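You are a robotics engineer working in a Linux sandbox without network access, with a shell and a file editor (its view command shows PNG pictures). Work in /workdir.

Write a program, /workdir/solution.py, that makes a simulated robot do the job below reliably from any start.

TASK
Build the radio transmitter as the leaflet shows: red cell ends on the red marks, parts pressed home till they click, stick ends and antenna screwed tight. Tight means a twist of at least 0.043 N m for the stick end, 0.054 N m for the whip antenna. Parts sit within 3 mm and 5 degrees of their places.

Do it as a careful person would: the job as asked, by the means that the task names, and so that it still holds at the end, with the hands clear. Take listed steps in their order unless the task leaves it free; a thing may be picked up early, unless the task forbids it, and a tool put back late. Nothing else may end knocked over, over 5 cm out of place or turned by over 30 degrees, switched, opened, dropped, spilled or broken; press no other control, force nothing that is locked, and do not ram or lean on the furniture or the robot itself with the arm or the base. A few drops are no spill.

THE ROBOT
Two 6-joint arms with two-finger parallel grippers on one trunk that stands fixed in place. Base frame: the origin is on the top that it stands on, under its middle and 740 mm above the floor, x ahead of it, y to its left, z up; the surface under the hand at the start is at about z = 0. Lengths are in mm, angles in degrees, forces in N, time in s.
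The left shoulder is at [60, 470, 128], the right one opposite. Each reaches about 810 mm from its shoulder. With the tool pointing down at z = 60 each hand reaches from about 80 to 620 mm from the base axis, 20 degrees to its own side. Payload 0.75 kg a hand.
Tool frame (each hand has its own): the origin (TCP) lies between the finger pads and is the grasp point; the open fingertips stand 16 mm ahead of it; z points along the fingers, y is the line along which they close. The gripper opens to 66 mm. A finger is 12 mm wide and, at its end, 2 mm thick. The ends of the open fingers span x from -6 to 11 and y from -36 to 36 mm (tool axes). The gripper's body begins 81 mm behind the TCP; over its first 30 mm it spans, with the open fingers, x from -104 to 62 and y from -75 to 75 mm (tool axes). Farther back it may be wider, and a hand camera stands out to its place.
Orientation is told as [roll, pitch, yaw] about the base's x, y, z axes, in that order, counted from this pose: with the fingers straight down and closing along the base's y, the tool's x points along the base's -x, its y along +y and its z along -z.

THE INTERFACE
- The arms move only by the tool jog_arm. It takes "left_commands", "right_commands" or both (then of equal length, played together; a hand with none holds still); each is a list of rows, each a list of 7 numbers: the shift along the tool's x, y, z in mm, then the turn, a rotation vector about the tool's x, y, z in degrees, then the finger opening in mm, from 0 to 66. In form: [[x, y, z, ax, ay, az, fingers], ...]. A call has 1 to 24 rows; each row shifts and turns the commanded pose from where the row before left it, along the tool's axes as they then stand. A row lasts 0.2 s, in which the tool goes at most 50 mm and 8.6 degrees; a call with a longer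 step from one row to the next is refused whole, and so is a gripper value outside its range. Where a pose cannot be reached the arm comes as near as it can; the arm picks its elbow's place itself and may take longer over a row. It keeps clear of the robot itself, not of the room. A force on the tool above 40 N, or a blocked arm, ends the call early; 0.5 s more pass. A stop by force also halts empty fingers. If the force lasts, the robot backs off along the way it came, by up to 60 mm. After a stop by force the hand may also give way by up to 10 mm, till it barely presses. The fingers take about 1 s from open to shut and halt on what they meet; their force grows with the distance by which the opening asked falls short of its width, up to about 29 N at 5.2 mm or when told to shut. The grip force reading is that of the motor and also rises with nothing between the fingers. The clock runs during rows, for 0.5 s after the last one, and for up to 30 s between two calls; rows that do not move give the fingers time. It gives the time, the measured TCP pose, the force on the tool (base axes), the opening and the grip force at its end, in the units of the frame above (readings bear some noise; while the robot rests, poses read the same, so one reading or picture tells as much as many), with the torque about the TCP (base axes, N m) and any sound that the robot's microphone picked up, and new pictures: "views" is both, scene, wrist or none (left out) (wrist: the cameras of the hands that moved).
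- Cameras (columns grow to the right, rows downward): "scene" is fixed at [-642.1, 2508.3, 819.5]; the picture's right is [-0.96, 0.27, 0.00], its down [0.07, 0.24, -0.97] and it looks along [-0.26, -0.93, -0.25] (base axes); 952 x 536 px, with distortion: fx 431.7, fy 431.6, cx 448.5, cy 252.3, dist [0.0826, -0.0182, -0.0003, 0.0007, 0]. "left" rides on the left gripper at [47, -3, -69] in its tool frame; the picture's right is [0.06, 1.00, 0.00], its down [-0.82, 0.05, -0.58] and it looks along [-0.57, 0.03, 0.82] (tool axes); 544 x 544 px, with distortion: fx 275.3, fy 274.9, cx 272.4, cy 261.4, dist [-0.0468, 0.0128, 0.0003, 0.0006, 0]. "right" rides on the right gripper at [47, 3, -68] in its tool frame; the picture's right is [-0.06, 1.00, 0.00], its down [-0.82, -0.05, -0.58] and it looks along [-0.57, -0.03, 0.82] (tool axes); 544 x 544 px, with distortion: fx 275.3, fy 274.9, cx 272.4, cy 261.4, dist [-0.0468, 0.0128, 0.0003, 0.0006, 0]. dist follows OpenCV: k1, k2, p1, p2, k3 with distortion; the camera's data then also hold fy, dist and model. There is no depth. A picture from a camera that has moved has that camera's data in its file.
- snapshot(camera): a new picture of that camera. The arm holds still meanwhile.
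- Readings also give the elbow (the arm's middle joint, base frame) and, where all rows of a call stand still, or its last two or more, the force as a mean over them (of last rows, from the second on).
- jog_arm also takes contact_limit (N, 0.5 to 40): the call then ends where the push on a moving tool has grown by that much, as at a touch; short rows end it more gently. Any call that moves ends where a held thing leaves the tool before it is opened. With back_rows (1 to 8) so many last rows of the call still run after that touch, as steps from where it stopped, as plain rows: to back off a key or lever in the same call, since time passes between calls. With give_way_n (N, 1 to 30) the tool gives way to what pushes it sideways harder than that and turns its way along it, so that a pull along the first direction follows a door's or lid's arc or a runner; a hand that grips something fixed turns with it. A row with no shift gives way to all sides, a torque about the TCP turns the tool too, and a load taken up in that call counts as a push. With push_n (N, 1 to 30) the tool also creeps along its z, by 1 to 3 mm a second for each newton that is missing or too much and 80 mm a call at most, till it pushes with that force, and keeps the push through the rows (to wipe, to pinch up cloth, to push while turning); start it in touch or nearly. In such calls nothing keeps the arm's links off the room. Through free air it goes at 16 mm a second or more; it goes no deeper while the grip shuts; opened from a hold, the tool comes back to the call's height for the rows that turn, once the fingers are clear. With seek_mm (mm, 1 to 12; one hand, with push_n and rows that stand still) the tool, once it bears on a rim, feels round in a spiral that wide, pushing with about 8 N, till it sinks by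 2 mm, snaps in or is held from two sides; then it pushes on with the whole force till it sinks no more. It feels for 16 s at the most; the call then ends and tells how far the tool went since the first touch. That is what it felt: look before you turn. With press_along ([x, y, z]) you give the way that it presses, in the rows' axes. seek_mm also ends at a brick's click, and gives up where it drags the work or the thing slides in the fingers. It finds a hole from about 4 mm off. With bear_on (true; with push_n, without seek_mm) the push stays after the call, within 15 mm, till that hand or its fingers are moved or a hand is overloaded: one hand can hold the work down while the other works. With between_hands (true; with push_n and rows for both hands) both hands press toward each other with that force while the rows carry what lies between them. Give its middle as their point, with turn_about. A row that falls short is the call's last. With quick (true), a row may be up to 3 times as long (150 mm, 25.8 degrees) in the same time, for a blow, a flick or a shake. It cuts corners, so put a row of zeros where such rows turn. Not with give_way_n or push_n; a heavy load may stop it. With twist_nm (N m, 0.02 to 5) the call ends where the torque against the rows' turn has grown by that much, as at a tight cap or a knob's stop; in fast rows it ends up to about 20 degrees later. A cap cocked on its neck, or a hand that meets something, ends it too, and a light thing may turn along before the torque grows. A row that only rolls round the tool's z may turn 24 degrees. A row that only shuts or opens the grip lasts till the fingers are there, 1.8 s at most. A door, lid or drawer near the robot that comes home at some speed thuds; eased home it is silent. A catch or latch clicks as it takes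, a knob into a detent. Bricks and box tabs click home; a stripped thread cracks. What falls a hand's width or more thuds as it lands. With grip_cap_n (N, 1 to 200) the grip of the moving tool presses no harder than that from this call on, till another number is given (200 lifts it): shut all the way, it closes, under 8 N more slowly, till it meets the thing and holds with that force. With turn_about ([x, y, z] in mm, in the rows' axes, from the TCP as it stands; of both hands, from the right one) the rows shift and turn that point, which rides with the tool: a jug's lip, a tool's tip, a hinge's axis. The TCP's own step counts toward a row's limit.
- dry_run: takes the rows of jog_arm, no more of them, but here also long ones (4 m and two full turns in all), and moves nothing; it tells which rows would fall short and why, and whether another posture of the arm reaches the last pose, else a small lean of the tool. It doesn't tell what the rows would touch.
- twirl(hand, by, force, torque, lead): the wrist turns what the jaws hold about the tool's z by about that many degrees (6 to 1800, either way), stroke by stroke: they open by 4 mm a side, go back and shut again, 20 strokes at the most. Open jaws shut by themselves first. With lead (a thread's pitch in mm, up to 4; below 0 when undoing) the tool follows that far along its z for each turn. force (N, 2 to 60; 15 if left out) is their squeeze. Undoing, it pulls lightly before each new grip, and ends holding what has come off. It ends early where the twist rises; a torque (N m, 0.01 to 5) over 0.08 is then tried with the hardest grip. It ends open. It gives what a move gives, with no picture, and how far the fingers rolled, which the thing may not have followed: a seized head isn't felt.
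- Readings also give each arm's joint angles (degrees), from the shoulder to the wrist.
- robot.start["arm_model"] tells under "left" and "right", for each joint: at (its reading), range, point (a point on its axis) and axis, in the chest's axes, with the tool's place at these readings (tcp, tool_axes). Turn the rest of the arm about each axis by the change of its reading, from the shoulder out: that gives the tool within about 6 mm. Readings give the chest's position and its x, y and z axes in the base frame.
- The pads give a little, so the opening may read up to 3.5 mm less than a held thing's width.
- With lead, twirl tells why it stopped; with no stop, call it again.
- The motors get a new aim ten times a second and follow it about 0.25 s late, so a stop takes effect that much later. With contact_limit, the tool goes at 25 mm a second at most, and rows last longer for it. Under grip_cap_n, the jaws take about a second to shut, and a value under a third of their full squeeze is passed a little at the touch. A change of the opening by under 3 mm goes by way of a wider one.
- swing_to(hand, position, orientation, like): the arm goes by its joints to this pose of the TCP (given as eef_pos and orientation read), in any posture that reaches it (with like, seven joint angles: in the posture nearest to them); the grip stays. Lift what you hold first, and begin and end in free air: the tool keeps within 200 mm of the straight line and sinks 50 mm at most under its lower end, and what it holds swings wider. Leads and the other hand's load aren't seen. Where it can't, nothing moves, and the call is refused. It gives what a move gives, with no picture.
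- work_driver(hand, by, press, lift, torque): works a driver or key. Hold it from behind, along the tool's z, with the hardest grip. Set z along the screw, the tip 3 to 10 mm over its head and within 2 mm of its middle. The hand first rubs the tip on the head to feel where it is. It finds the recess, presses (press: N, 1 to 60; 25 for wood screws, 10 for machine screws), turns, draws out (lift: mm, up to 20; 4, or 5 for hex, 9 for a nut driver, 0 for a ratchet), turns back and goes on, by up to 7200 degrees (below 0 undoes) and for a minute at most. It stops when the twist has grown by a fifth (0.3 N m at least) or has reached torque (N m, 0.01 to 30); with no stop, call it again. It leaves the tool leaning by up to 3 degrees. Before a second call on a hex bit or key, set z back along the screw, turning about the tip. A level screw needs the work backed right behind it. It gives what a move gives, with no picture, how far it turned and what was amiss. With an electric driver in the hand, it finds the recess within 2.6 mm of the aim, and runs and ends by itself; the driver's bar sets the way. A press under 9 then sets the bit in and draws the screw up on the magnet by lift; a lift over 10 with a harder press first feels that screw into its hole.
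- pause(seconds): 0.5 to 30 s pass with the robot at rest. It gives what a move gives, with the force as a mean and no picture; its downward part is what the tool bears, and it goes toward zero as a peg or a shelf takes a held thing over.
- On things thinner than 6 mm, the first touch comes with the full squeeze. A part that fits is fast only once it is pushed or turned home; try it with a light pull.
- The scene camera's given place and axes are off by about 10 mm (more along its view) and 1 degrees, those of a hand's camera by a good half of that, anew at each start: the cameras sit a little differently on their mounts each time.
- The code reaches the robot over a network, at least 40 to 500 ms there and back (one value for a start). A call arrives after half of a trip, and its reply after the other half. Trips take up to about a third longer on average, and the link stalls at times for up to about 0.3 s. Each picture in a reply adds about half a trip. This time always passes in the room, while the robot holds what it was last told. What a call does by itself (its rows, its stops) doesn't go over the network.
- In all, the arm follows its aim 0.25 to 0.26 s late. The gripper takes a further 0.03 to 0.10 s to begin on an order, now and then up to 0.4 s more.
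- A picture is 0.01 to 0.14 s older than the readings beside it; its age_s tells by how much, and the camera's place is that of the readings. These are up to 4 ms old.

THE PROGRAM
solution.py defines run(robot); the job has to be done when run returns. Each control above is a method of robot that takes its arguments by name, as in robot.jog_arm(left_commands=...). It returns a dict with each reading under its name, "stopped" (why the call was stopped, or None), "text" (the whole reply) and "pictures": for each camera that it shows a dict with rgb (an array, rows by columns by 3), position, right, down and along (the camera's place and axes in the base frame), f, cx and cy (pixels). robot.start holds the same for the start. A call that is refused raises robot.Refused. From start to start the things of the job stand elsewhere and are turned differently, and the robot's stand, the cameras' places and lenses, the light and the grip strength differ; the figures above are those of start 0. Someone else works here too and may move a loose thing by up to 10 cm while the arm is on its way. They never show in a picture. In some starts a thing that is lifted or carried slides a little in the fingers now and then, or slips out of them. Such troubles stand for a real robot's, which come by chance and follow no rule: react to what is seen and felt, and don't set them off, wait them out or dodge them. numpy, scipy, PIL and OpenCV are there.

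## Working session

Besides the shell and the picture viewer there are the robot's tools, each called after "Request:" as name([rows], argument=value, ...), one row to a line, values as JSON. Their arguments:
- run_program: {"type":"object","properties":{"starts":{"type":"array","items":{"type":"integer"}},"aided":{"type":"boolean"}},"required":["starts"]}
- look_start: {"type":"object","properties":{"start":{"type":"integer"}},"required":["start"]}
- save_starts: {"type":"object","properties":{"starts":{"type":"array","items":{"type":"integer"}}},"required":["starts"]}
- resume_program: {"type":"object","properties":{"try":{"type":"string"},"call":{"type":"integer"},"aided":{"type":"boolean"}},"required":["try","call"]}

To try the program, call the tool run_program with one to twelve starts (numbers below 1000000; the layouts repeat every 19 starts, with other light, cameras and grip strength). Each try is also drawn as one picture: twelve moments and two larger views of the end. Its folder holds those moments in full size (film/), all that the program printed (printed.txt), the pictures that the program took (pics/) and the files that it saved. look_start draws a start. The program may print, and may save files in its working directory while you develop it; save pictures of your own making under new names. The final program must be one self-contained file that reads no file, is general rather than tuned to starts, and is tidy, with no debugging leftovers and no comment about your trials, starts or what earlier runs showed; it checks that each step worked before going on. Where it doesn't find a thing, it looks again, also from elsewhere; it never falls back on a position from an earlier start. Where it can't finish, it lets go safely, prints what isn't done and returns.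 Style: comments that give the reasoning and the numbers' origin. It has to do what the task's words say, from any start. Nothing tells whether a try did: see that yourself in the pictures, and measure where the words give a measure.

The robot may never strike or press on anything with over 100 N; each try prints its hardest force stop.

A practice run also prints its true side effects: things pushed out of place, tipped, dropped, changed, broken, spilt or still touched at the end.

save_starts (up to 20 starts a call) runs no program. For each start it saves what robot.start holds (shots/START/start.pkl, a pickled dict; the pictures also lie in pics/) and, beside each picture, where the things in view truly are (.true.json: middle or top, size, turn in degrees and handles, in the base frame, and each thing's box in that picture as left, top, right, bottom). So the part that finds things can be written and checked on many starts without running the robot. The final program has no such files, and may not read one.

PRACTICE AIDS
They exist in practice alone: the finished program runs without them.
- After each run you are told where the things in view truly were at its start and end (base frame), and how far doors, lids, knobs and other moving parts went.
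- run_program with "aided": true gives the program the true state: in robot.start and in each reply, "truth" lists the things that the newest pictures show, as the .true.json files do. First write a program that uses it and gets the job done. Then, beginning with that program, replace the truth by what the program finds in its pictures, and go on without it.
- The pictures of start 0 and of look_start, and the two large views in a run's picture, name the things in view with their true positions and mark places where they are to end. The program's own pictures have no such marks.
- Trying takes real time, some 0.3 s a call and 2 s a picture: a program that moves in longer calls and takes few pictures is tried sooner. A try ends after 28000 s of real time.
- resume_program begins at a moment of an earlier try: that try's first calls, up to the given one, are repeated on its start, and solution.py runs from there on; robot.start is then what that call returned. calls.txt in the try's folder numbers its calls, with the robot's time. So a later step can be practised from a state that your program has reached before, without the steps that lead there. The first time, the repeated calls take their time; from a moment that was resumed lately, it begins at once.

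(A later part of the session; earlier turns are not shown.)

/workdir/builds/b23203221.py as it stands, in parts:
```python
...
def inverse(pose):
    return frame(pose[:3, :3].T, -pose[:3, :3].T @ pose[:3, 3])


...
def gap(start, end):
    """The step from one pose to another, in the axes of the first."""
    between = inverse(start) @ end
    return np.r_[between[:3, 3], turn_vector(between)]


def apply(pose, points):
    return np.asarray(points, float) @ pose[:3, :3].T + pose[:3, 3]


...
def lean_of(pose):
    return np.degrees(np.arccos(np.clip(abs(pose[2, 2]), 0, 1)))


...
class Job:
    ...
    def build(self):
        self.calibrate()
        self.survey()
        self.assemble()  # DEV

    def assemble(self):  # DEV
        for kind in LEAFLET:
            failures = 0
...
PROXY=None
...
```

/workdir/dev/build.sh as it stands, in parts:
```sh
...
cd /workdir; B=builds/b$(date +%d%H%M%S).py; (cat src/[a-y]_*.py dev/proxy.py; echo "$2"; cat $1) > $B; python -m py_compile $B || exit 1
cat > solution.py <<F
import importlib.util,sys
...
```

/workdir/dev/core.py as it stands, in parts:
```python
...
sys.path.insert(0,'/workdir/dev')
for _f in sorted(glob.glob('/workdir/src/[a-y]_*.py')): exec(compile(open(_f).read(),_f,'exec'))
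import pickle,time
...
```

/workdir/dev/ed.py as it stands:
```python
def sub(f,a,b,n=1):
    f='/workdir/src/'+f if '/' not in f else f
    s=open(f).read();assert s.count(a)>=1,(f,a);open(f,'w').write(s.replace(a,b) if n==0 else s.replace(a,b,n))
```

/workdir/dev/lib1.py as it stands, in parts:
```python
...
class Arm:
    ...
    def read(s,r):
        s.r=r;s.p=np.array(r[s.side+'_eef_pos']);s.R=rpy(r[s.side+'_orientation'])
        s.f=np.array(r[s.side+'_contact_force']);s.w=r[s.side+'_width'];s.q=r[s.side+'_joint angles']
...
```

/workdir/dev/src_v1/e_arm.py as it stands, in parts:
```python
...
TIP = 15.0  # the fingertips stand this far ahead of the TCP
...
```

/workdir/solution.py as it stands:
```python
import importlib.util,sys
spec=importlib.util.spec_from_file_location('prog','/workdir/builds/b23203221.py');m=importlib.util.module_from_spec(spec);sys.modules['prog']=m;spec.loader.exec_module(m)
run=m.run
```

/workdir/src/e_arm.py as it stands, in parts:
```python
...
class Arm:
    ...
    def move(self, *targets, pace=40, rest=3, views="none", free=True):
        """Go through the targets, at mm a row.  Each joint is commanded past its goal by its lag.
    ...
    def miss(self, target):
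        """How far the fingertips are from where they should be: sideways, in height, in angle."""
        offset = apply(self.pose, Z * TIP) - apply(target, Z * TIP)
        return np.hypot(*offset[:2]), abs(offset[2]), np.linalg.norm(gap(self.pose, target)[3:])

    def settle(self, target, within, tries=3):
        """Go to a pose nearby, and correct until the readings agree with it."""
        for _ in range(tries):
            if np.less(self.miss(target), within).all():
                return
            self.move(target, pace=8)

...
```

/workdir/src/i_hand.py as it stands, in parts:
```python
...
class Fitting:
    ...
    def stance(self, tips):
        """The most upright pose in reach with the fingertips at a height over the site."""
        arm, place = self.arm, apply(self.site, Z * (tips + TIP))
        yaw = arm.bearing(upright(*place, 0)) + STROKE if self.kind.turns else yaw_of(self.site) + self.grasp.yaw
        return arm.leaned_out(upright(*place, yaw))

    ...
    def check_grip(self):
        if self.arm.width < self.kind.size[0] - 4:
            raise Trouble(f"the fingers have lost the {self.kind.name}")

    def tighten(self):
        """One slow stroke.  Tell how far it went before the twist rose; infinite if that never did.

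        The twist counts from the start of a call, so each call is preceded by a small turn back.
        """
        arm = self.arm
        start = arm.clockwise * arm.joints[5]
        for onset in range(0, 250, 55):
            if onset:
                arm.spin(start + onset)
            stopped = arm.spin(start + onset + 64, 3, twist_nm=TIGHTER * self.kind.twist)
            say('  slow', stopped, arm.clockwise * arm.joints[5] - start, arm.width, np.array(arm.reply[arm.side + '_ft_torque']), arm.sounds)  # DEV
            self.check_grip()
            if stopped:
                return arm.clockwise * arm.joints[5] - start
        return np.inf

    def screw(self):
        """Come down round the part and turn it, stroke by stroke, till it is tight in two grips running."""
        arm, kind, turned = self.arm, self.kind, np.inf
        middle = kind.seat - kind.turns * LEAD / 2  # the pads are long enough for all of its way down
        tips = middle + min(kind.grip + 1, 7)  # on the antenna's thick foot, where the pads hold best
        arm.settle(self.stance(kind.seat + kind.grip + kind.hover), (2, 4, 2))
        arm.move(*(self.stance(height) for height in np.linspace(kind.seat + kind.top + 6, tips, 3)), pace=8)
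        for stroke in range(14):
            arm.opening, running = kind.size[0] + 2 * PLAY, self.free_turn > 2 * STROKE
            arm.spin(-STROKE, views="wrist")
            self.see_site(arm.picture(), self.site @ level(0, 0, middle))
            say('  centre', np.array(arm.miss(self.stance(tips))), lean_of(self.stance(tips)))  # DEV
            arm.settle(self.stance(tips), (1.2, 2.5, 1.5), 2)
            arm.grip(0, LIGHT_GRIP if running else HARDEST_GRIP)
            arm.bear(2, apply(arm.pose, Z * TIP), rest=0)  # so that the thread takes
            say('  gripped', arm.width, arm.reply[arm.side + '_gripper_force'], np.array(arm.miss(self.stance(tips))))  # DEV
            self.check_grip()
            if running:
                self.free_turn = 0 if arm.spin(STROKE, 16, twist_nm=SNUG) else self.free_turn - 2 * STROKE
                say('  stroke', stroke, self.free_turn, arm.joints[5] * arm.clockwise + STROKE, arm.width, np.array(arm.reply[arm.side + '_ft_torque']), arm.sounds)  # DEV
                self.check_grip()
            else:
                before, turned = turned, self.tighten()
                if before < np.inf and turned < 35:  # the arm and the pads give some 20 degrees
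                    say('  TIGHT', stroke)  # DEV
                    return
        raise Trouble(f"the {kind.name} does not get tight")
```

```bash
cd /workdir/dev && python - <<'E'
from ed import sub
sub('e_arm.py','''sideways, in height, in angle."""
        offset = apply(self.pose, Z * TIP) - apply(target, Z * TIP)
        return np.hypot(*offset[:2]), abs(offset[2]), np.linalg.norm(gap(self.pose, target)[3:])''','''sideways, in height, in lean."""
        offset = apply(self.pose, Z * TIP) - apply(target, Z * TIP)
        return np.hypot(*offset[:2]), abs(offset[2]), lean_of(inverse(self.pose) @ target)

    def near(self, target, within):
        return np.less(self.miss(target), within).all()''')
sub('e_arm.py','''            if np.less(self.miss(target), within).all():
                return
            self.move(target, pace=8)''','''            if not self.near(target, within):
                self.move(target, pace=8)''')
sub('i_hand.py','min(kind.grip + 1, 7)','min(kind.grip, 7)')
sub('i_hand.py','for stroke in range(14):','for stroke in range(20):')
sub('i_hand.py','''            arm.settle(self.stance(tips), (1.2, 2.5, 1.5), 2)
''','''            arm.settle(self.stance(tips), (1.5, 3, 2))
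''')
sub('i_hand.py','''            self.check_grip()
            if running:
''','''            self.check_grip()
            if not arm.near(self.stance(tips), (2.5, 4.5, 3)):  # the turn would wring it out of the pads
                continue
            if running:
''')
E
cat > final.sh <<'E'
#!/bin/bash
# the single-file program: the sources without their development lines
cd /workdir; python - <<'P'
import glob,re
s="\n\n".join(open(f).read().strip("\n")+"\n" for f in sorted(glob.glob('src/[a-y]_*.py')))
s=s.replace("        self.assemble()  # DEV\n\n    def assemble(self):  # DEV\n","")
s="".join(l for l in s.splitlines(True) if not l.rstrip().endswith("# DEV"))
open('solution.py','w').write(s)
P
python -m py_compile solution.py; grep -n -E "say\(|keep\(|PROXY|DEV" solution.py; wc solution.py; awk 'length>120' solution.py | wc -l
E
bash final.sh
```

```text
 1899 11775 92561 solution.py
12
```

Request:
run_program(starts=[101,102], aided=false)

```text
start 101: the program ran to its end; ended at 1144 s after 490 calls; force stops 0; side effects: none; picture: runs/027_start101/film.png
truly, at the start (base frame, mm): transmitter case middle [351.0, 54.0, 20.0], turned -89.0 degrees; stick gimbal middle [318.0, 196.0, 23.0], turned -68.0 degrees; stick gimbal middle [328.0, 293.0, 23.0], turned 0.0 degrees; screen module middle [245.0, 313.0, 11.0], turned -168.0 degrees; button module middle [363.0, -111.0, 14.0], turned 169.0 degrees; gimbal bezel middle [268.0, 444.0, 8.0], turned 120.0 degrees; stick end middle [501.0, 0.0, 8.0], turned 59.0 degrees; trim wheel middle [459.0, -48.0, 8.0], turned -151.0 degrees; round cell middle [277.0, -167.0, 9.0], turned -173.0 degrees; battery cover middle [479.0, 165.0, 11.0], turned -106.0 degrees; whip antenna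 middle [490.0, -140.0, 48.0], turned -90.0 degrees; transmitter leaflet middle [632.0, 173.0, 133.0], turned -89.0 degrees; drone battery middle [290.0, -230.0, 11.0], turned -84.0 degrees; flight controller middle [380.0, -230.0, 4.0], turned -102.0 degrees; nose camera middle [457.0, -232.0, 11.0], turned -60.0 degrees; propeller tube middle [297.0, 525.0, 43.0], turned -90.0 degrees
truly, at the end (base frame, mm): transmitter case middle [340.0, 55.0, 20.0], turned -88.0 degrees; stick gimbal middle [349.0, 111.0, 43.0], turned -88.0 degrees; stick gimbal middle [352.0, -1.0, 43.0], turned -88.0 degrees; screen module middle [346.0, 55.0, 31.0], turned -88.0 degrees; gimbal bezel middle [349.0, 111.0, 38.0], turned 2.0 degrees; stick end middle [352.0, -1.0, 66.0], turned -131.0 degrees; button module middle [396.0, -22.0, 33.0], turned 93.0 degrees; trim wheel middle [392.0, 98.0, 38.0], turned -159.0 degrees; gimbal bezel middle [352.0, -1.0, 38.0], turned 2.0 degrees; stick end middle [349.0, 111.0, 66.0], turned 62.0 degrees; button module middle [391.0, 134.0, 33.0], turned 92.0 degrees; trim wheel middle [395.0, 14.0, 38.0], turned -120.0 degrees; battery cover middle [292.0, 53.0, 31.0], turned -88.0 degrees; whip antenna middle [393.0, 56.0, 73.0], turned -48.0 degrees; top deck middle [316.0, -310.0, 16.0], turned -90.0 degrees; propeller tube middle [297.0, 525.0, 43.0], turned -90.0 degrees
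Trouble: the left arm was stopped: stopped in row 9 (left hand): the held thing left the tool; the commanded pose is now the measured one.
The transmitter is built.

start 102: the program ran to its end; ended at 1456 s after 601 calls; force stops 0; side effects: none; picture: runs/027_start102/film.png
truly, at the start (base frame, mm): transmitter case middle [272.0, 158.0, 20.0], turned -94.0 degrees; stick gimbal middle [190.0, 400.0, 23.0], turned -123.0 degrees; stick gimbal middle [293.0, 483.0, 23.0], turned -24.0 degrees; screen module middle [422.0, 265.0, 11.0], turned -38.0 degrees; gimbal bezel middle [152.0, 234.0, 8.0], turned 3.0 degrees; stick end middle [369.0, 114.0, 8.0], turned -9.0 degrees; button module middle [349.0, 22.0, 14.0], turned 166.0 degrees; trim wheel middle [438.0, -111.0, 8.0], turned 150.0 degrees; round cell middle [383.0, -105.0, 9.0], turned -102.0 degrees; gimbal bezel middle [437.0, 455.0, 8.0], turned 119.0 degrees; stick end middle [587.0, -161.0, 8.0], turned 95.0 degrees; button module middle [496.0, 53.0, 14.0], turned -41.0 degrees; trim wheel middle [185.0, -110.0, 8.0], turned 19.0 degrees; round cell middle [77.0, 100.0, 9.0], turned -41.0 degrees; battery cover middle [453.0, 134.0, 11.0], turned 91.0 degrees; whip antenna middle [490.0, -90.0, 48.0], turned -90.0 degrees
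truly, at the end (base frame, mm): transmitter case middle [263.0, 162.0, 20.0], turned -92.0 degrees; stick gimbal middle [275.0, 217.0, 43.0], turned -3.0 degrees; stick gimbal middle [270.0, 106.0, 43.0], turned -92.0 degrees; screen module middle [269.0, 162.0, 31.0], turned -92.0 degrees; gimbal bezel middle [271.0, 106.0, 38.0], turned 88.0 degrees; stick end middle [270.0, 106.0, 66.0], turned -64.0 degrees; button module middle [313.0, 82.0, 33.0], turned 88.0 degrees; trim wheel middle [317.0, 202.0, 38.0], turned -93.0 degrees; gimbal bezel middle [275.0, 218.0, 38.0], turned -2.0 degrees; stick end middle [275.0, 217.0, 66.0], turned 160.0 degrees; button module middle [318.0, 238.0, 35.0], turned -93.0 degrees; trim wheel middle [314.0, 118.0, 38.0], turned 47.0 degrees; battery cover middle [215.0, 164.0, 31.0], turned 88.0 degrees; whip antenna middle [316.0, 160.0, 73.0], turned -57.0 degrees; quadcopter frame middle [365.0, -430.0, 36.0], turned -90.0 degrees; top deck middle [316.0, -260.0, 16.0], turned -90.0 degrees
Trouble: a pose is out of reach.
Trouble: a pose is out of reach.
The transmitter is built.
```

```bash
cd /workdir && ls && ls dev runs | head -120 && wc -l src/* && cat dev/final.sh dev/build.sh dev/full.py dev/mkres.sh
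```

```text
__pycache__
builds
dev
pics
runs
shots
solution.py
src
start0
tmp
dev:
aims.py
ba0.py
build.sh
case0.py
case1.py
case2.py
case3.py
chk.py
core.py
cs.py
cs2.py
cs3.py
cs4.py
cs5.py
cs6.py
ed.py
final.sh
fing0.py
fing1.py
fr0.py
fr1.py
fr2.py
full.py
gaps.py
held.py
held2.py
held3.py
held4.py
hov.py
hv2.py
kin0.py
kin1.py
lay.py
lg.sh
lib0.py
lib1.py
miss.py
mkres.sh
mont.py
mv.py
part.sh
parts0.py
proxy.py
res.py
scr.py
scz.py
see.py
see2.py
src_v1
src_v2
src_v3
src_v4
src_v5
st.py
sv.py
sv2.py
sv3.py
t1.py
t10.py
t11.py
t12.py
t13.py
t14.py
t15.py
t16.py
t17.py
t18.py
t2.py
t3.py
t4.py
t5.py
t6.py
t7.py
t8.py
t9.py
tr.py
vis0.py
x1.py
x10.py
x2.py
x3.py
x4.py
x5.py
x6.py
x7.py
x8.py
xlib.py

runs:
002_start15
003_start0
004_start0
004_start1
004_start9
005_start0
005_start3
006_start0
007_start0
008_start0
009_start0
010_start0
011_start0
012_start0
013_start0
014_start0
015_start0
016_start0
017_start0
017_start3
018_start20
018_start21
018_start22
018_start23
018_start24
018_start25
018_start26
018_start27
018_start28
018_start29
  101 src/a_geometry.py
  304 src/b_vision.py
  225 src/c_shapes.py
  127 src/d_chain.py
  237 src/e_arm.py
   98 src/f_survey.py
  162 src/g_table.py
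  142 src/h_plan.py
  304 src/i_hand.py
  231 src/j_job.py
 1931 total
#!/bin/bash
# the single-file program: the sources without their development lines
cd /workdir; python - <<'P'
import glob,re
s="\n\n".join(open(f).read().strip("\n")+"\n" for f in sorted(glob.glob('src/[a-y]_*.py')))
s=s.replace("        self.assemble()  # DEV\n\n    def assemble(self):  # DEV\n","")
s="".join(l for l in s.splitlines(True) if not l.rstrip().endswith("# DEV"))
open('solution.py','w').write(s)
P
python -m py_compile solution.py; grep -n -E "say\(|keep\(|PROXY|DEV" solution.py; wc solution.py; awk 'length>120' solution.py | wc -l
#!/bin/bash
# usage: build.sh experiment.py [python lines]   (development wrapper: the program is loaded as module "prog")
cd /workdir; B=builds/b$(date +%d%H%M%S).py; (cat src/[a-y]_*.py dev/proxy.py; echo "$2"; cat $1) > $B; python -m py_compile $B || exit 1
cat > solution.py <<F
import importlib.util,sys
spec=importlib.util.spec_from_file_location('prog','/workdir/$B');m=importlib.util.module_from_spec(spec);sys.modules['prog']=m;spec.loader.exec_module(m)
run=m.run
F
import traceback
_run=run
def run(robot):
    robot=Proxy(robot)
    try: _run(robot)
    except Exception: say(traceback.format_exc());raise
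    say('END')
#!/bin/bash
bash /workdir/dev/build.sh dev/${3:-res.py} "RUN,CALL='$1',$2"
```

```bash
cd /workdir && cat src/a_geometry.py src/b_vision.py
```

```text
from copy import copy
from dataclasses import dataclass, field
from functools import lru_cache
from itertools import islice, product

import cv2
import numpy as np
from scipy import ndimage
from scipy.spatial.transform import Rotation

# ---------------------------------------------------------------- geometry
# Poses are 4x4 matrices; lengths are in mm, angles in degrees, forces in N.

X, Y, Z = np.eye(3)
FINGERS_DOWN = np.diag([-1.0, 1.0, -1.0])  # the tool's axes at roll = pitch = yaw = 0


def unit(vector):
    vector = np.asarray(vector, float)
    return vector / np.maximum(np.linalg.norm(vector, axis=-1, keepdims=True), 1e-12)


def frame(rotation=np.eye(3), place=(0, 0, 0)):
    pose = np.eye(4)
    pose[:3, :3], pose[:3, 3] = rotation, place
    return pose


def inverse(pose):
    return frame(pose[:3, :3].T, -pose[:3, :3].T @ pose[:3, 3])


def turn(vector):
    return cv2.Rodrigues(np.radians(np.asarray(vector, float)))[0]


def turn_vector(rotation):
    return Rotation.from_matrix(rotation[:3, :3]).as_rotvec(degrees=True)


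def step(change):
    """The pose that three shifts and a rotation vector stand for."""
    return frame(turn(change[3:]), change[:3])


def gap(start, end):
    """The step from one pose to another, in the axes of the first."""
    between = inverse(start) @ end
    return np.r_[between[:3, 3], turn_vector(between)]


def apply(pose, points):
    return np.asarray(points, float) @ pose[:3, :3].T + pose[:3, 3]


def level(x, y, z=0.0, yaw=0.0):
    return frame(turn(Z * yaw), (x, y, z))


def yaw_of(pose):
    return np.degrees(np.arctan2(pose[1, 0] - pose[0, 1], pose[0, 0] + pose[1, 1]))


def lean_of(pose):
    return np.degrees(np.arccos(np.clip(abs(pose[2, 2]), 0, 1)))


def shifted(pose, shift):
    return frame(place=shift) @ pose


def leaned(pose, point, axis, angle):
    """A pose turned about an axis through a point."""
    return frame(turn(unit(axis) * angle), point) @ shifted(pose, -np.asarray(point, float))


def upright(x, y, z, yaw):
    """The tool pointing straight down; at yaw 0 its camera is behind it and looks along the base's x."""
    return frame(turn(Z * yaw) @ FINGERS_DOWN, (x, y, z))


def around(axis, shares):
    """Directions at right angles to an axis, at a column of shares of a full turn."""
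    first = unit(np.cross(axis, Y if abs(axis[1]) < 0.9 else X))
    return np.cos(2 * np.pi * shares) * first + np.sin(2 * np.pi * shares) * np.cross(axis, first)


def distance(first, second):
    """How far apart two poses are over the table."""
    return np.linalg.norm(first[:2, 3] - second[:2, 3])


def wrapped(angle, period=360):
    return (angle + period / 2) % period - period / 2


def ramp(value, low, high):
    """0 at low, 1 at high, and no further."""
    return np.clip((value - low) / (high - low), 0, 1)


# ---------------------------------------------------------------- pictures
# A tint says how the logarithm of the colour changes on crossing an edge into a thing.  Ratios
# of colours hardly depend on the light or on a camera's colour cast.

ANY = np.zeros(3)
LIGHT = unit([1, 1, 1])
DARK = -LIGHT
# Hues sum to zero, so that a mere change from light to dark does not count for them.
RED = unit([1, -0.5, -0.5])
GREEN = unit([-0.7, 1, -0.3])
YELLOW = unit([0.6, 0.4, -1])
BLUE = unit([-1, 0, 1])
PURPLE = unit([0.25, -1, 0.75])
BLACK_LEVEL = 20  # added before taking logarithms, so that grain in the dark counts for little


def agreement(change, tint):
    """How strongly a change of log colour speaks for an edge of this tint."""
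    return np.where(tint.any(-1), (change * tint).sum(-1), 0.6 * np.linalg.norm(change, axis=-1))


class Picture:
    """One picture of a hand camera.  Its poses are those of things in the camera's frame."""

    def __init__(self, shot):
        self.colours = cv2.GaussianBlur(shot["rgb"].astype(np.float32), (0, 0), 0.7)
        self.focal = np.array([shot["f"], shot["fy"]])
        self.centre = np.array([shot["cx"], shot["cy"]])
        self.distortion = np.array(shot["dist"], float)
        axes = np.array([shot["right"], shot["down"], shot["along"]]).T
        self.read_pose = frame(Rotation.from_matrix(axes).as_matrix(), shot["position"])
        self.free = np.ones(self.colours.shape[:2], np.uint8)  # not covered by the fingers
        self.camera = None  # the camera's calibrated pose in the base frame

    def project(self, points):
        flat = np.clip(points[..., :2] / np.maximum(points[..., 2:], 1.0), -2, 2)
        k1, k2, p1, p2, k3 = self.distortion
        x, y = flat[..., :1], flat[..., 1:]
        r2 = x * x + y * y
        skew = np.concatenate([2 * p1 * x * y + p2 * (r2 + 2 * x * x),
                               2 * p2 * x * y + p1 * (r2 + 2 * y * y)], -1)
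        return (flat * (1 + r2 * (k1 + r2 * (k2 + r2 * k3))) + skew) * self.focal + self.centre

    def rays(self, pixels):
        matrix = np.r_[np.c_[np.diag(self.focal), self.centre], [Z]]
        pixels = np.asarray(pixels, float).reshape(-1, 1, 2)
        flat = cv2.undistortPoints(pixels, matrix, self.distortion)[:, 0]
        return np.c_[flat, np.ones(len(flat))]

    def sample(self, pixels, image=None):
        """Colours at a two-dimensional array of pixels."""
        pixels = pixels.astype(np.float32)
        return cv2.remap(self.colours if image is None else image, pixels[..., 0], pixels[..., 1],
                         cv2.INTER_LINEAR, borderMode=cv2.BORDER_REPLICATE)

    def shows(self, pixels):
        size = np.array(self.free.shape[::-1])
        inside = ((pixels > 3) & (pixels < size - 4)).all(-1)
        index = np.clip(pixels, 0, size - 1).astype(int)
        return inside & (self.free[index[..., 1], index[..., 0]] > 0)

    def edges(self, pixels, normals, tints, reach):
        """Along each normal, the offset and strength of the likeliest edge within reach."""
        along = np.arange(-reach - 1.5, reach + 1.6, 0.5)
        line = pixels[:, None] + along[:, None] * normals[:, None]
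        across = normals[:, None, ::-1] * (-1.2, 1.2)
        profile = (self.sample(line) + self.sample(line + across) + self.sample(line - across)) / 3
        ahead, behind, along = profile[:, 4:], profile[:, :-4], along[2:-2]
        size = np.linalg.norm(ahead - behind, axis=2)
        strength = agreement(np.log((ahead + BLACK_LEVEL) / (behind + BLACK_LEVEL)), tints[:, None])
        peak = (size[:, 1:-1] >= size[:, :-2]) & (size[:, 1:-1] > size[:, 2:])
        nearness = np.exp(-0.5 * (along[1:-1] / (0.8 * reach)) ** 2)
        merit = peak * np.clip(strength[:, 1:-1], 0, 0.5) * nearness
        row, best = np.arange(len(pixels)), merit.argmax(1) + 1
        before, top, after = (size[row, best + k] for k in (-1, 0, 1))
        between = 0.25 * (before - after) / np.minimum(before - 2 * top + after, -1e-6)
        found = merit[row, best - 1] > 0
        return along[best] + found * between, found * strength[row, best]


# ---------------------------------------------------------------- shapes

class Shape:
    """A thing as the edges to look for and the convex solids that hide edges behind them.

    An edge point is six vectors: place, tangent, the side that the tint is told for, the tint,
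    and the normals of the two faces that meet there (equal for a mark on one face).
    """

    PLANES = 12  # every solid is kept as this many half-spaces

    def __init__(self, spacing=1.0):
        self.spacing = spacing
        self.edges = np.zeros((0, 6, 3))
        self.rounds = []  # cones and cylinders, whose outline depends on the eye
        self.solids = np.zeros((0, self.PLANES, 4))
        self.repeats = []  # shifts that lay a pattern on it onto itself

    @staticmethod
    def _stack(*vectors):
        return np.stack(np.broadcast_arrays(*(np.asarray(v, float) for v in vectors)), 1)

    def _spread(self, length):
        count = max(int(length / self.spacing + 0.25), 2)
        return ((np.arange(count) + 1) / (count + 1))[:, None]

    def line(self, start, end, side, tint, faces=(Z, Z)):
        run = np.subtract(end, start)
        points = start + self._spread(np.linalg.norm(run)) * run
        self.edges = np.r_[self.edges, self._stack(points, unit(run), side, tint, *faces)]

    def patch(self, x, y, z, half_x, half_y, tint):
        """A level rectangle that differs from its surroundings by the tint."""
        for out, half_out, run in ((X, half_x, Y * half_y), (Y, half_y, X * half_x)):
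            for sign in (-1, 1):
                middle = np.array([x, y, z]) + sign * half_out * out
                self.line(middle - run, middle + run, -sign * out, tint)

    def ring(self, middle, radius, tint, axis=Z, rim=False):
        """A disc that differs from its surroundings, or the rim at the end of a cylinder."""
        out = around(axis, self._spread(2 * np.pi * radius))
        side, second_face = (-out - axis, out) if rim else (-out, axis)
        points = self._stack(middle + radius * out, np.cross(axis, out), side, tint, axis, second_face)
        self.edges = np.r_[self.edges, points]

    def band(self, middle, radius, tint, axis):
        """A line round a cylinder, beyond which its colour changes by the tint."""
        out = around(axis, self._spread(2 * np.pi * radius))
        self.edges = np.r_[self.edges, self._stack(middle + radius * out, np.cross(axis, out), axis, tint, out, out)]

    def solid(self, normals, points):
        planes = np.c_[normals, (np.asarray(normals) * points).sum(1)]
        self.solids = np.r_[self.solids, [np.resize(planes, (self.PLANES, 4))]]

    def box(self, xs, ys, zs, tint=None):
        """A block; without a tint it only hides things."""
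        low, high = np.sort([xs, ys, zs], axis=1).T
        self.solid(np.r_[np.eye(3), -np.eye(3)], [high] * 3 + [low] * 3)
        if tint is None:
            return
        middle, half = (low + high) / 2, (high - low) / 2
        for run, first, second in ((X, Y, Z), (Y, Z, X), (Z, X, Y)):
            for a, b in product((first, -first), (second, -second)):
                centre = middle + (a + b) * half
                self.line(centre - run * half, centre + run * half, -a - b, tint, (a, b))

    def cone(self, start, end, radii, tint=None, rims=(True, True)):
        """A cylinder or a cone with the given radii at its two ends."""
        start, end = np.array(start, float), np.array(end, float)
        radii = np.broadcast_to(radii, 2)
        axis = unit(end - start)
        out = around(axis, np.linspace(0, 1, self.PLANES - 2, endpoint=False)[:, None])
        slope = (radii[0] - radii[1]) / np.linalg.norm(end - start)
        # The prism is kept inside the true surface, so that it does not hide its own outline.
        self.solid(np.r_[out + 0.93 * slope * axis, [axis, -axis]],
                   np.r_[start + 0.93 * radii[0] * out, [end, start]])
        if tint is None:
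            return
        self.rounds.append((start, end, radii, tint))
        for middle, radius, way, wanted in zip((start, end), radii, (-axis, axis), rims):
            if wanted:
                self.ring(middle, radius, tint, way, rim=True)

    def add(self, other, pose, edges=True):
        """Take in another shape at a pose; without its edges it only hides things."""
        rotation = pose[:3, :3]
        normals = other.solids[..., :3] @ rotation.T
        self.solids = np.r_[self.solids, np.dstack([normals, other.solids[..., 3] + normals @ pose[:3, 3]])]
        if edges:
            moved = other.edges[::max(round(self.spacing / other.spacing), 1)] @ rotation.T
            moved[:, 0] += pose[:3, 3]
            moved[:, 3] = moved[:, 3] @ rotation
            self.edges = np.r_[self.edges, moved]
            self.rounds += [(apply(pose, a), apply(pose, b), r, t) for a, b, r, t in other.rounds]
        return self

    def _flanks(self, eye):
        """The two lines along which each cone is seen edge on."""
        for start, end, radii, tint in self.rounds:
            axis, length = unit(end - start), np.linalg.norm(end - start)
            height = (eye - start) @ axis
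            aside = eye - start - height * axis
            cosine = (radii[0] + (radii[1] - radii[0]) * height / length) / max(np.linalg.norm(aside), 1e-6)
            if abs(cosine) < 0.95:
                for sine in np.sqrt(1 - cosine ** 2) * np.array([-1, 1]):
                    out = cosine * unit(aside) + sine * np.cross(axis, unit(aside))
                    foot, run = start + radii[0] * out, end - start + (radii[1] - radii[0]) * out
                    facing = unit(eye - foot)
                    yield self._stack(foot + self._spread(length) * run, unit(run), -out, tint, facing, facing)

    def hides(self, eye, points):
        """Which of the points lie behind one of the solids."""
        rays = points - eye
        rate = rays @ self.solids[..., :3].reshape(-1, 3).T
        rate = rate.reshape(len(points), len(self.solids), self.PLANES) + 1e-9
        crossing = (self.solids[..., 3] - self.solids[..., :3] @ eye) / rate
        enter = np.where(rate < 0, crossing, 0).max(2, initial=0)
        leave = np.where(rate > 0, crossing, 1).min(2, initial=1)
        return ((leave - enter) * np.linalg.norm(rays, axis=1)[:, None] > 0.6).any(1)

    def outline(self, picture, pose, clipped=True):
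        """The edge points in view: places, pixels, normals in the picture, tints and weights."""
        eye = inverse(pose)[:3, 3]
        edges = np.concatenate([self.edges, *self._flanks(eye)])
        facing = (edges[:, 4:] * unit(eye - edges[:, :1])).sum(2) > 0.08
        seen = apply(pose, edges[:, 0])
        pixels = picture.project(seen)
        keep = facing.any(1) & (seen[:, 2] > 20) & (picture.shows(pixels) if clipped else True)
        keep[keep] = ~self.hides(eye, edges[keep, 0])
        points, tangents, sides, tints, first, second = edges[keep].transpose(1, 0, 2)
        pixels = pixels[keep]
        # Between two faces that are both in view there is only a change of shade.
        crease = facing[keep].all(1) & ((first * second).sum(1) < 0.9)
        run = (picture.project(apply(pose, points + 0.1 * tangents)) - pixels) / 0.1
        normals = unit(run[:, ::-1] * (-1, 1))
        inward = picture.project(apply(pose, points + 0.1 * sides)) - pixels
        normals *= np.where((normals * inward).sum(1) < 0, -1, 1)[:, None]
        # Points closer than 4 px share their errors, so they share one vote.
        weights = np.minimum(np.linalg.norm(run, axis=1) * self.spacing / 4, 1)
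        return points, pixels, normals, tints * ~crease[:, None], weights * np.where(crease, 0.4, 1)


@dataclass
class Fit:
    pose: np.ndarray
    support: float = 0.0  # the share of the expected edges that were found
    votes: float = 0.0  # how much edge that is, in stretches of 4 px
    information: np.ndarray = field(default_factory=lambda: np.zeros((6, 6)))  # about the pose


EDGE_NOISE = 0.5  # px; several times the scatter of one edge point, as neighbours err alike


def edge_equations(picture, shape, pose, reach):
    """Edge points with the pixels where they were found, and how these move with the pose."""
    points, pixels, normals, tints, weights = shape.outline(picture, pose)
    if len(points) < 6:
        return None
    offsets, strength = picture.edges(pixels, normals, tints, reach)
    slope = np.stack([((picture.project(apply(pose, points + 0.05 * axis)) - pixels) * normals).sum(1) / 0.05
                      for axis in (X, Y, Z)], 1)
    jacobian = np.c_[slope, np.radians(np.cross(points, slope))]
    return points, pixels + offsets[:, None] * normals, normals, jacobian, weights, np.clip(strength / 0.25, 0, 1)


def fit_edges(picture, shape, pose, prior, expected=None, reaches=(6, 4, 2.5, 2)):
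    """The pose at which the shape's edges lie best on the picture's.

    The prior is an information matrix, in the shape's axes, about the expected pose.
    """
    expected = pose if expected is None else expected
    for reach in reaches:
        equations = edge_equations(picture, shape, pose, reach)
        if equations is None:
            return Fit(pose)
        points, found, normals, jacobian, weights, clear = equations
        for _ in range(3):
            misses = ((found - picture.project(apply(pose, points))) * normals).sum(1)
            trust = weights * clear / (1 + (3.5 * misses / reach) ** 2) ** 2 / EDGE_NOISE ** 2
            information = jacobian.T @ (jacobian * trust[:, None])
            pull = jacobian.T @ (trust * misses) + prior @ gap(pose, expected)
            pose = pose @ step(np.linalg.solve(information + prior, pull))
    votes = (weights * (np.abs(misses) < 1) * (clear > 0.35)).sum()
    return Fit(pose, votes / weights.sum(), votes, information)


def fit_part(picture, shape, pose, prior, reaches=(4, 2.5, 2)):
    """Like fit_edges; but a pattern also fits a period off, so those poses are tried as well."""
    fit = fit_edges(picture, shape, pose, prior, reaches=reaches)
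    others = [fit_edges(picture, shape, fit.pose @ frame(place=shift), prior, reaches=(2.5, 2)) for shift in shape.repeats]
    return max([fit, *others], key=lambda one: one.support)


def grid(*runs):
    """All sums of steps along some directions; a run is (direction, half span, step)."""
    lines = [np.arange(-(span // pitch), span // pitch + 1)[:, None] * pitch * np.asarray(way)
             for way, span, pitch in runs]
    return np.array([sum(steps) for steps in product(*lines)])


def search_edges(picture, shape, poses, shifts, blur, count=3):
    """The few best of some trial poses, each tried with all shifts (in the camera's axes)."""
    logs = cv2.GaussianBlur(np.log(picture.colours + BLACK_LEVEL), (0, 0), 0.5 * blur)
    ranked = []
    for pose in poses:
        points, pixels, normals, tints, weights = shape.outline(picture, pose, clipped=False)
        near = np.flatnonzero((np.abs(pixels - picture.centre) < 1.2 * picture.centre).all(1))
        if len(near) < 6:
            continue
        some = near[::len(near) // 120 + 1]
        moved, inward = picture.project(apply(pose, points[some]) + shifts[:, None]), blur * normals[some]
        change = picture.sample(moved + inward, logs) - picture.sample(moved - inward, logs)
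        merit = np.clip(agreement(change, tints[some]), -0.3, 0.6) * picture.shows(moved) @ weights[some]
        ranked.append((merit.max() * len(near) / len(some), shifted(pose, shifts[merit.argmax()])))
    return [pose for _, pose in sorted(ranked, key=lambda entry: -entry[0])[:count]]


def spread(shifts, turns, axes=np.eye(4)):
    """The information matrix of errors with these standard deviations along and about axes."""
    both = np.kron(np.eye(2), axes[:3, :3])
    deviations = np.r_[np.broadcast_to(shifts, 3), np.broadcast_to(turns, 3)]
    return both @ np.diag(deviations ** -2.0) @ both.T
```

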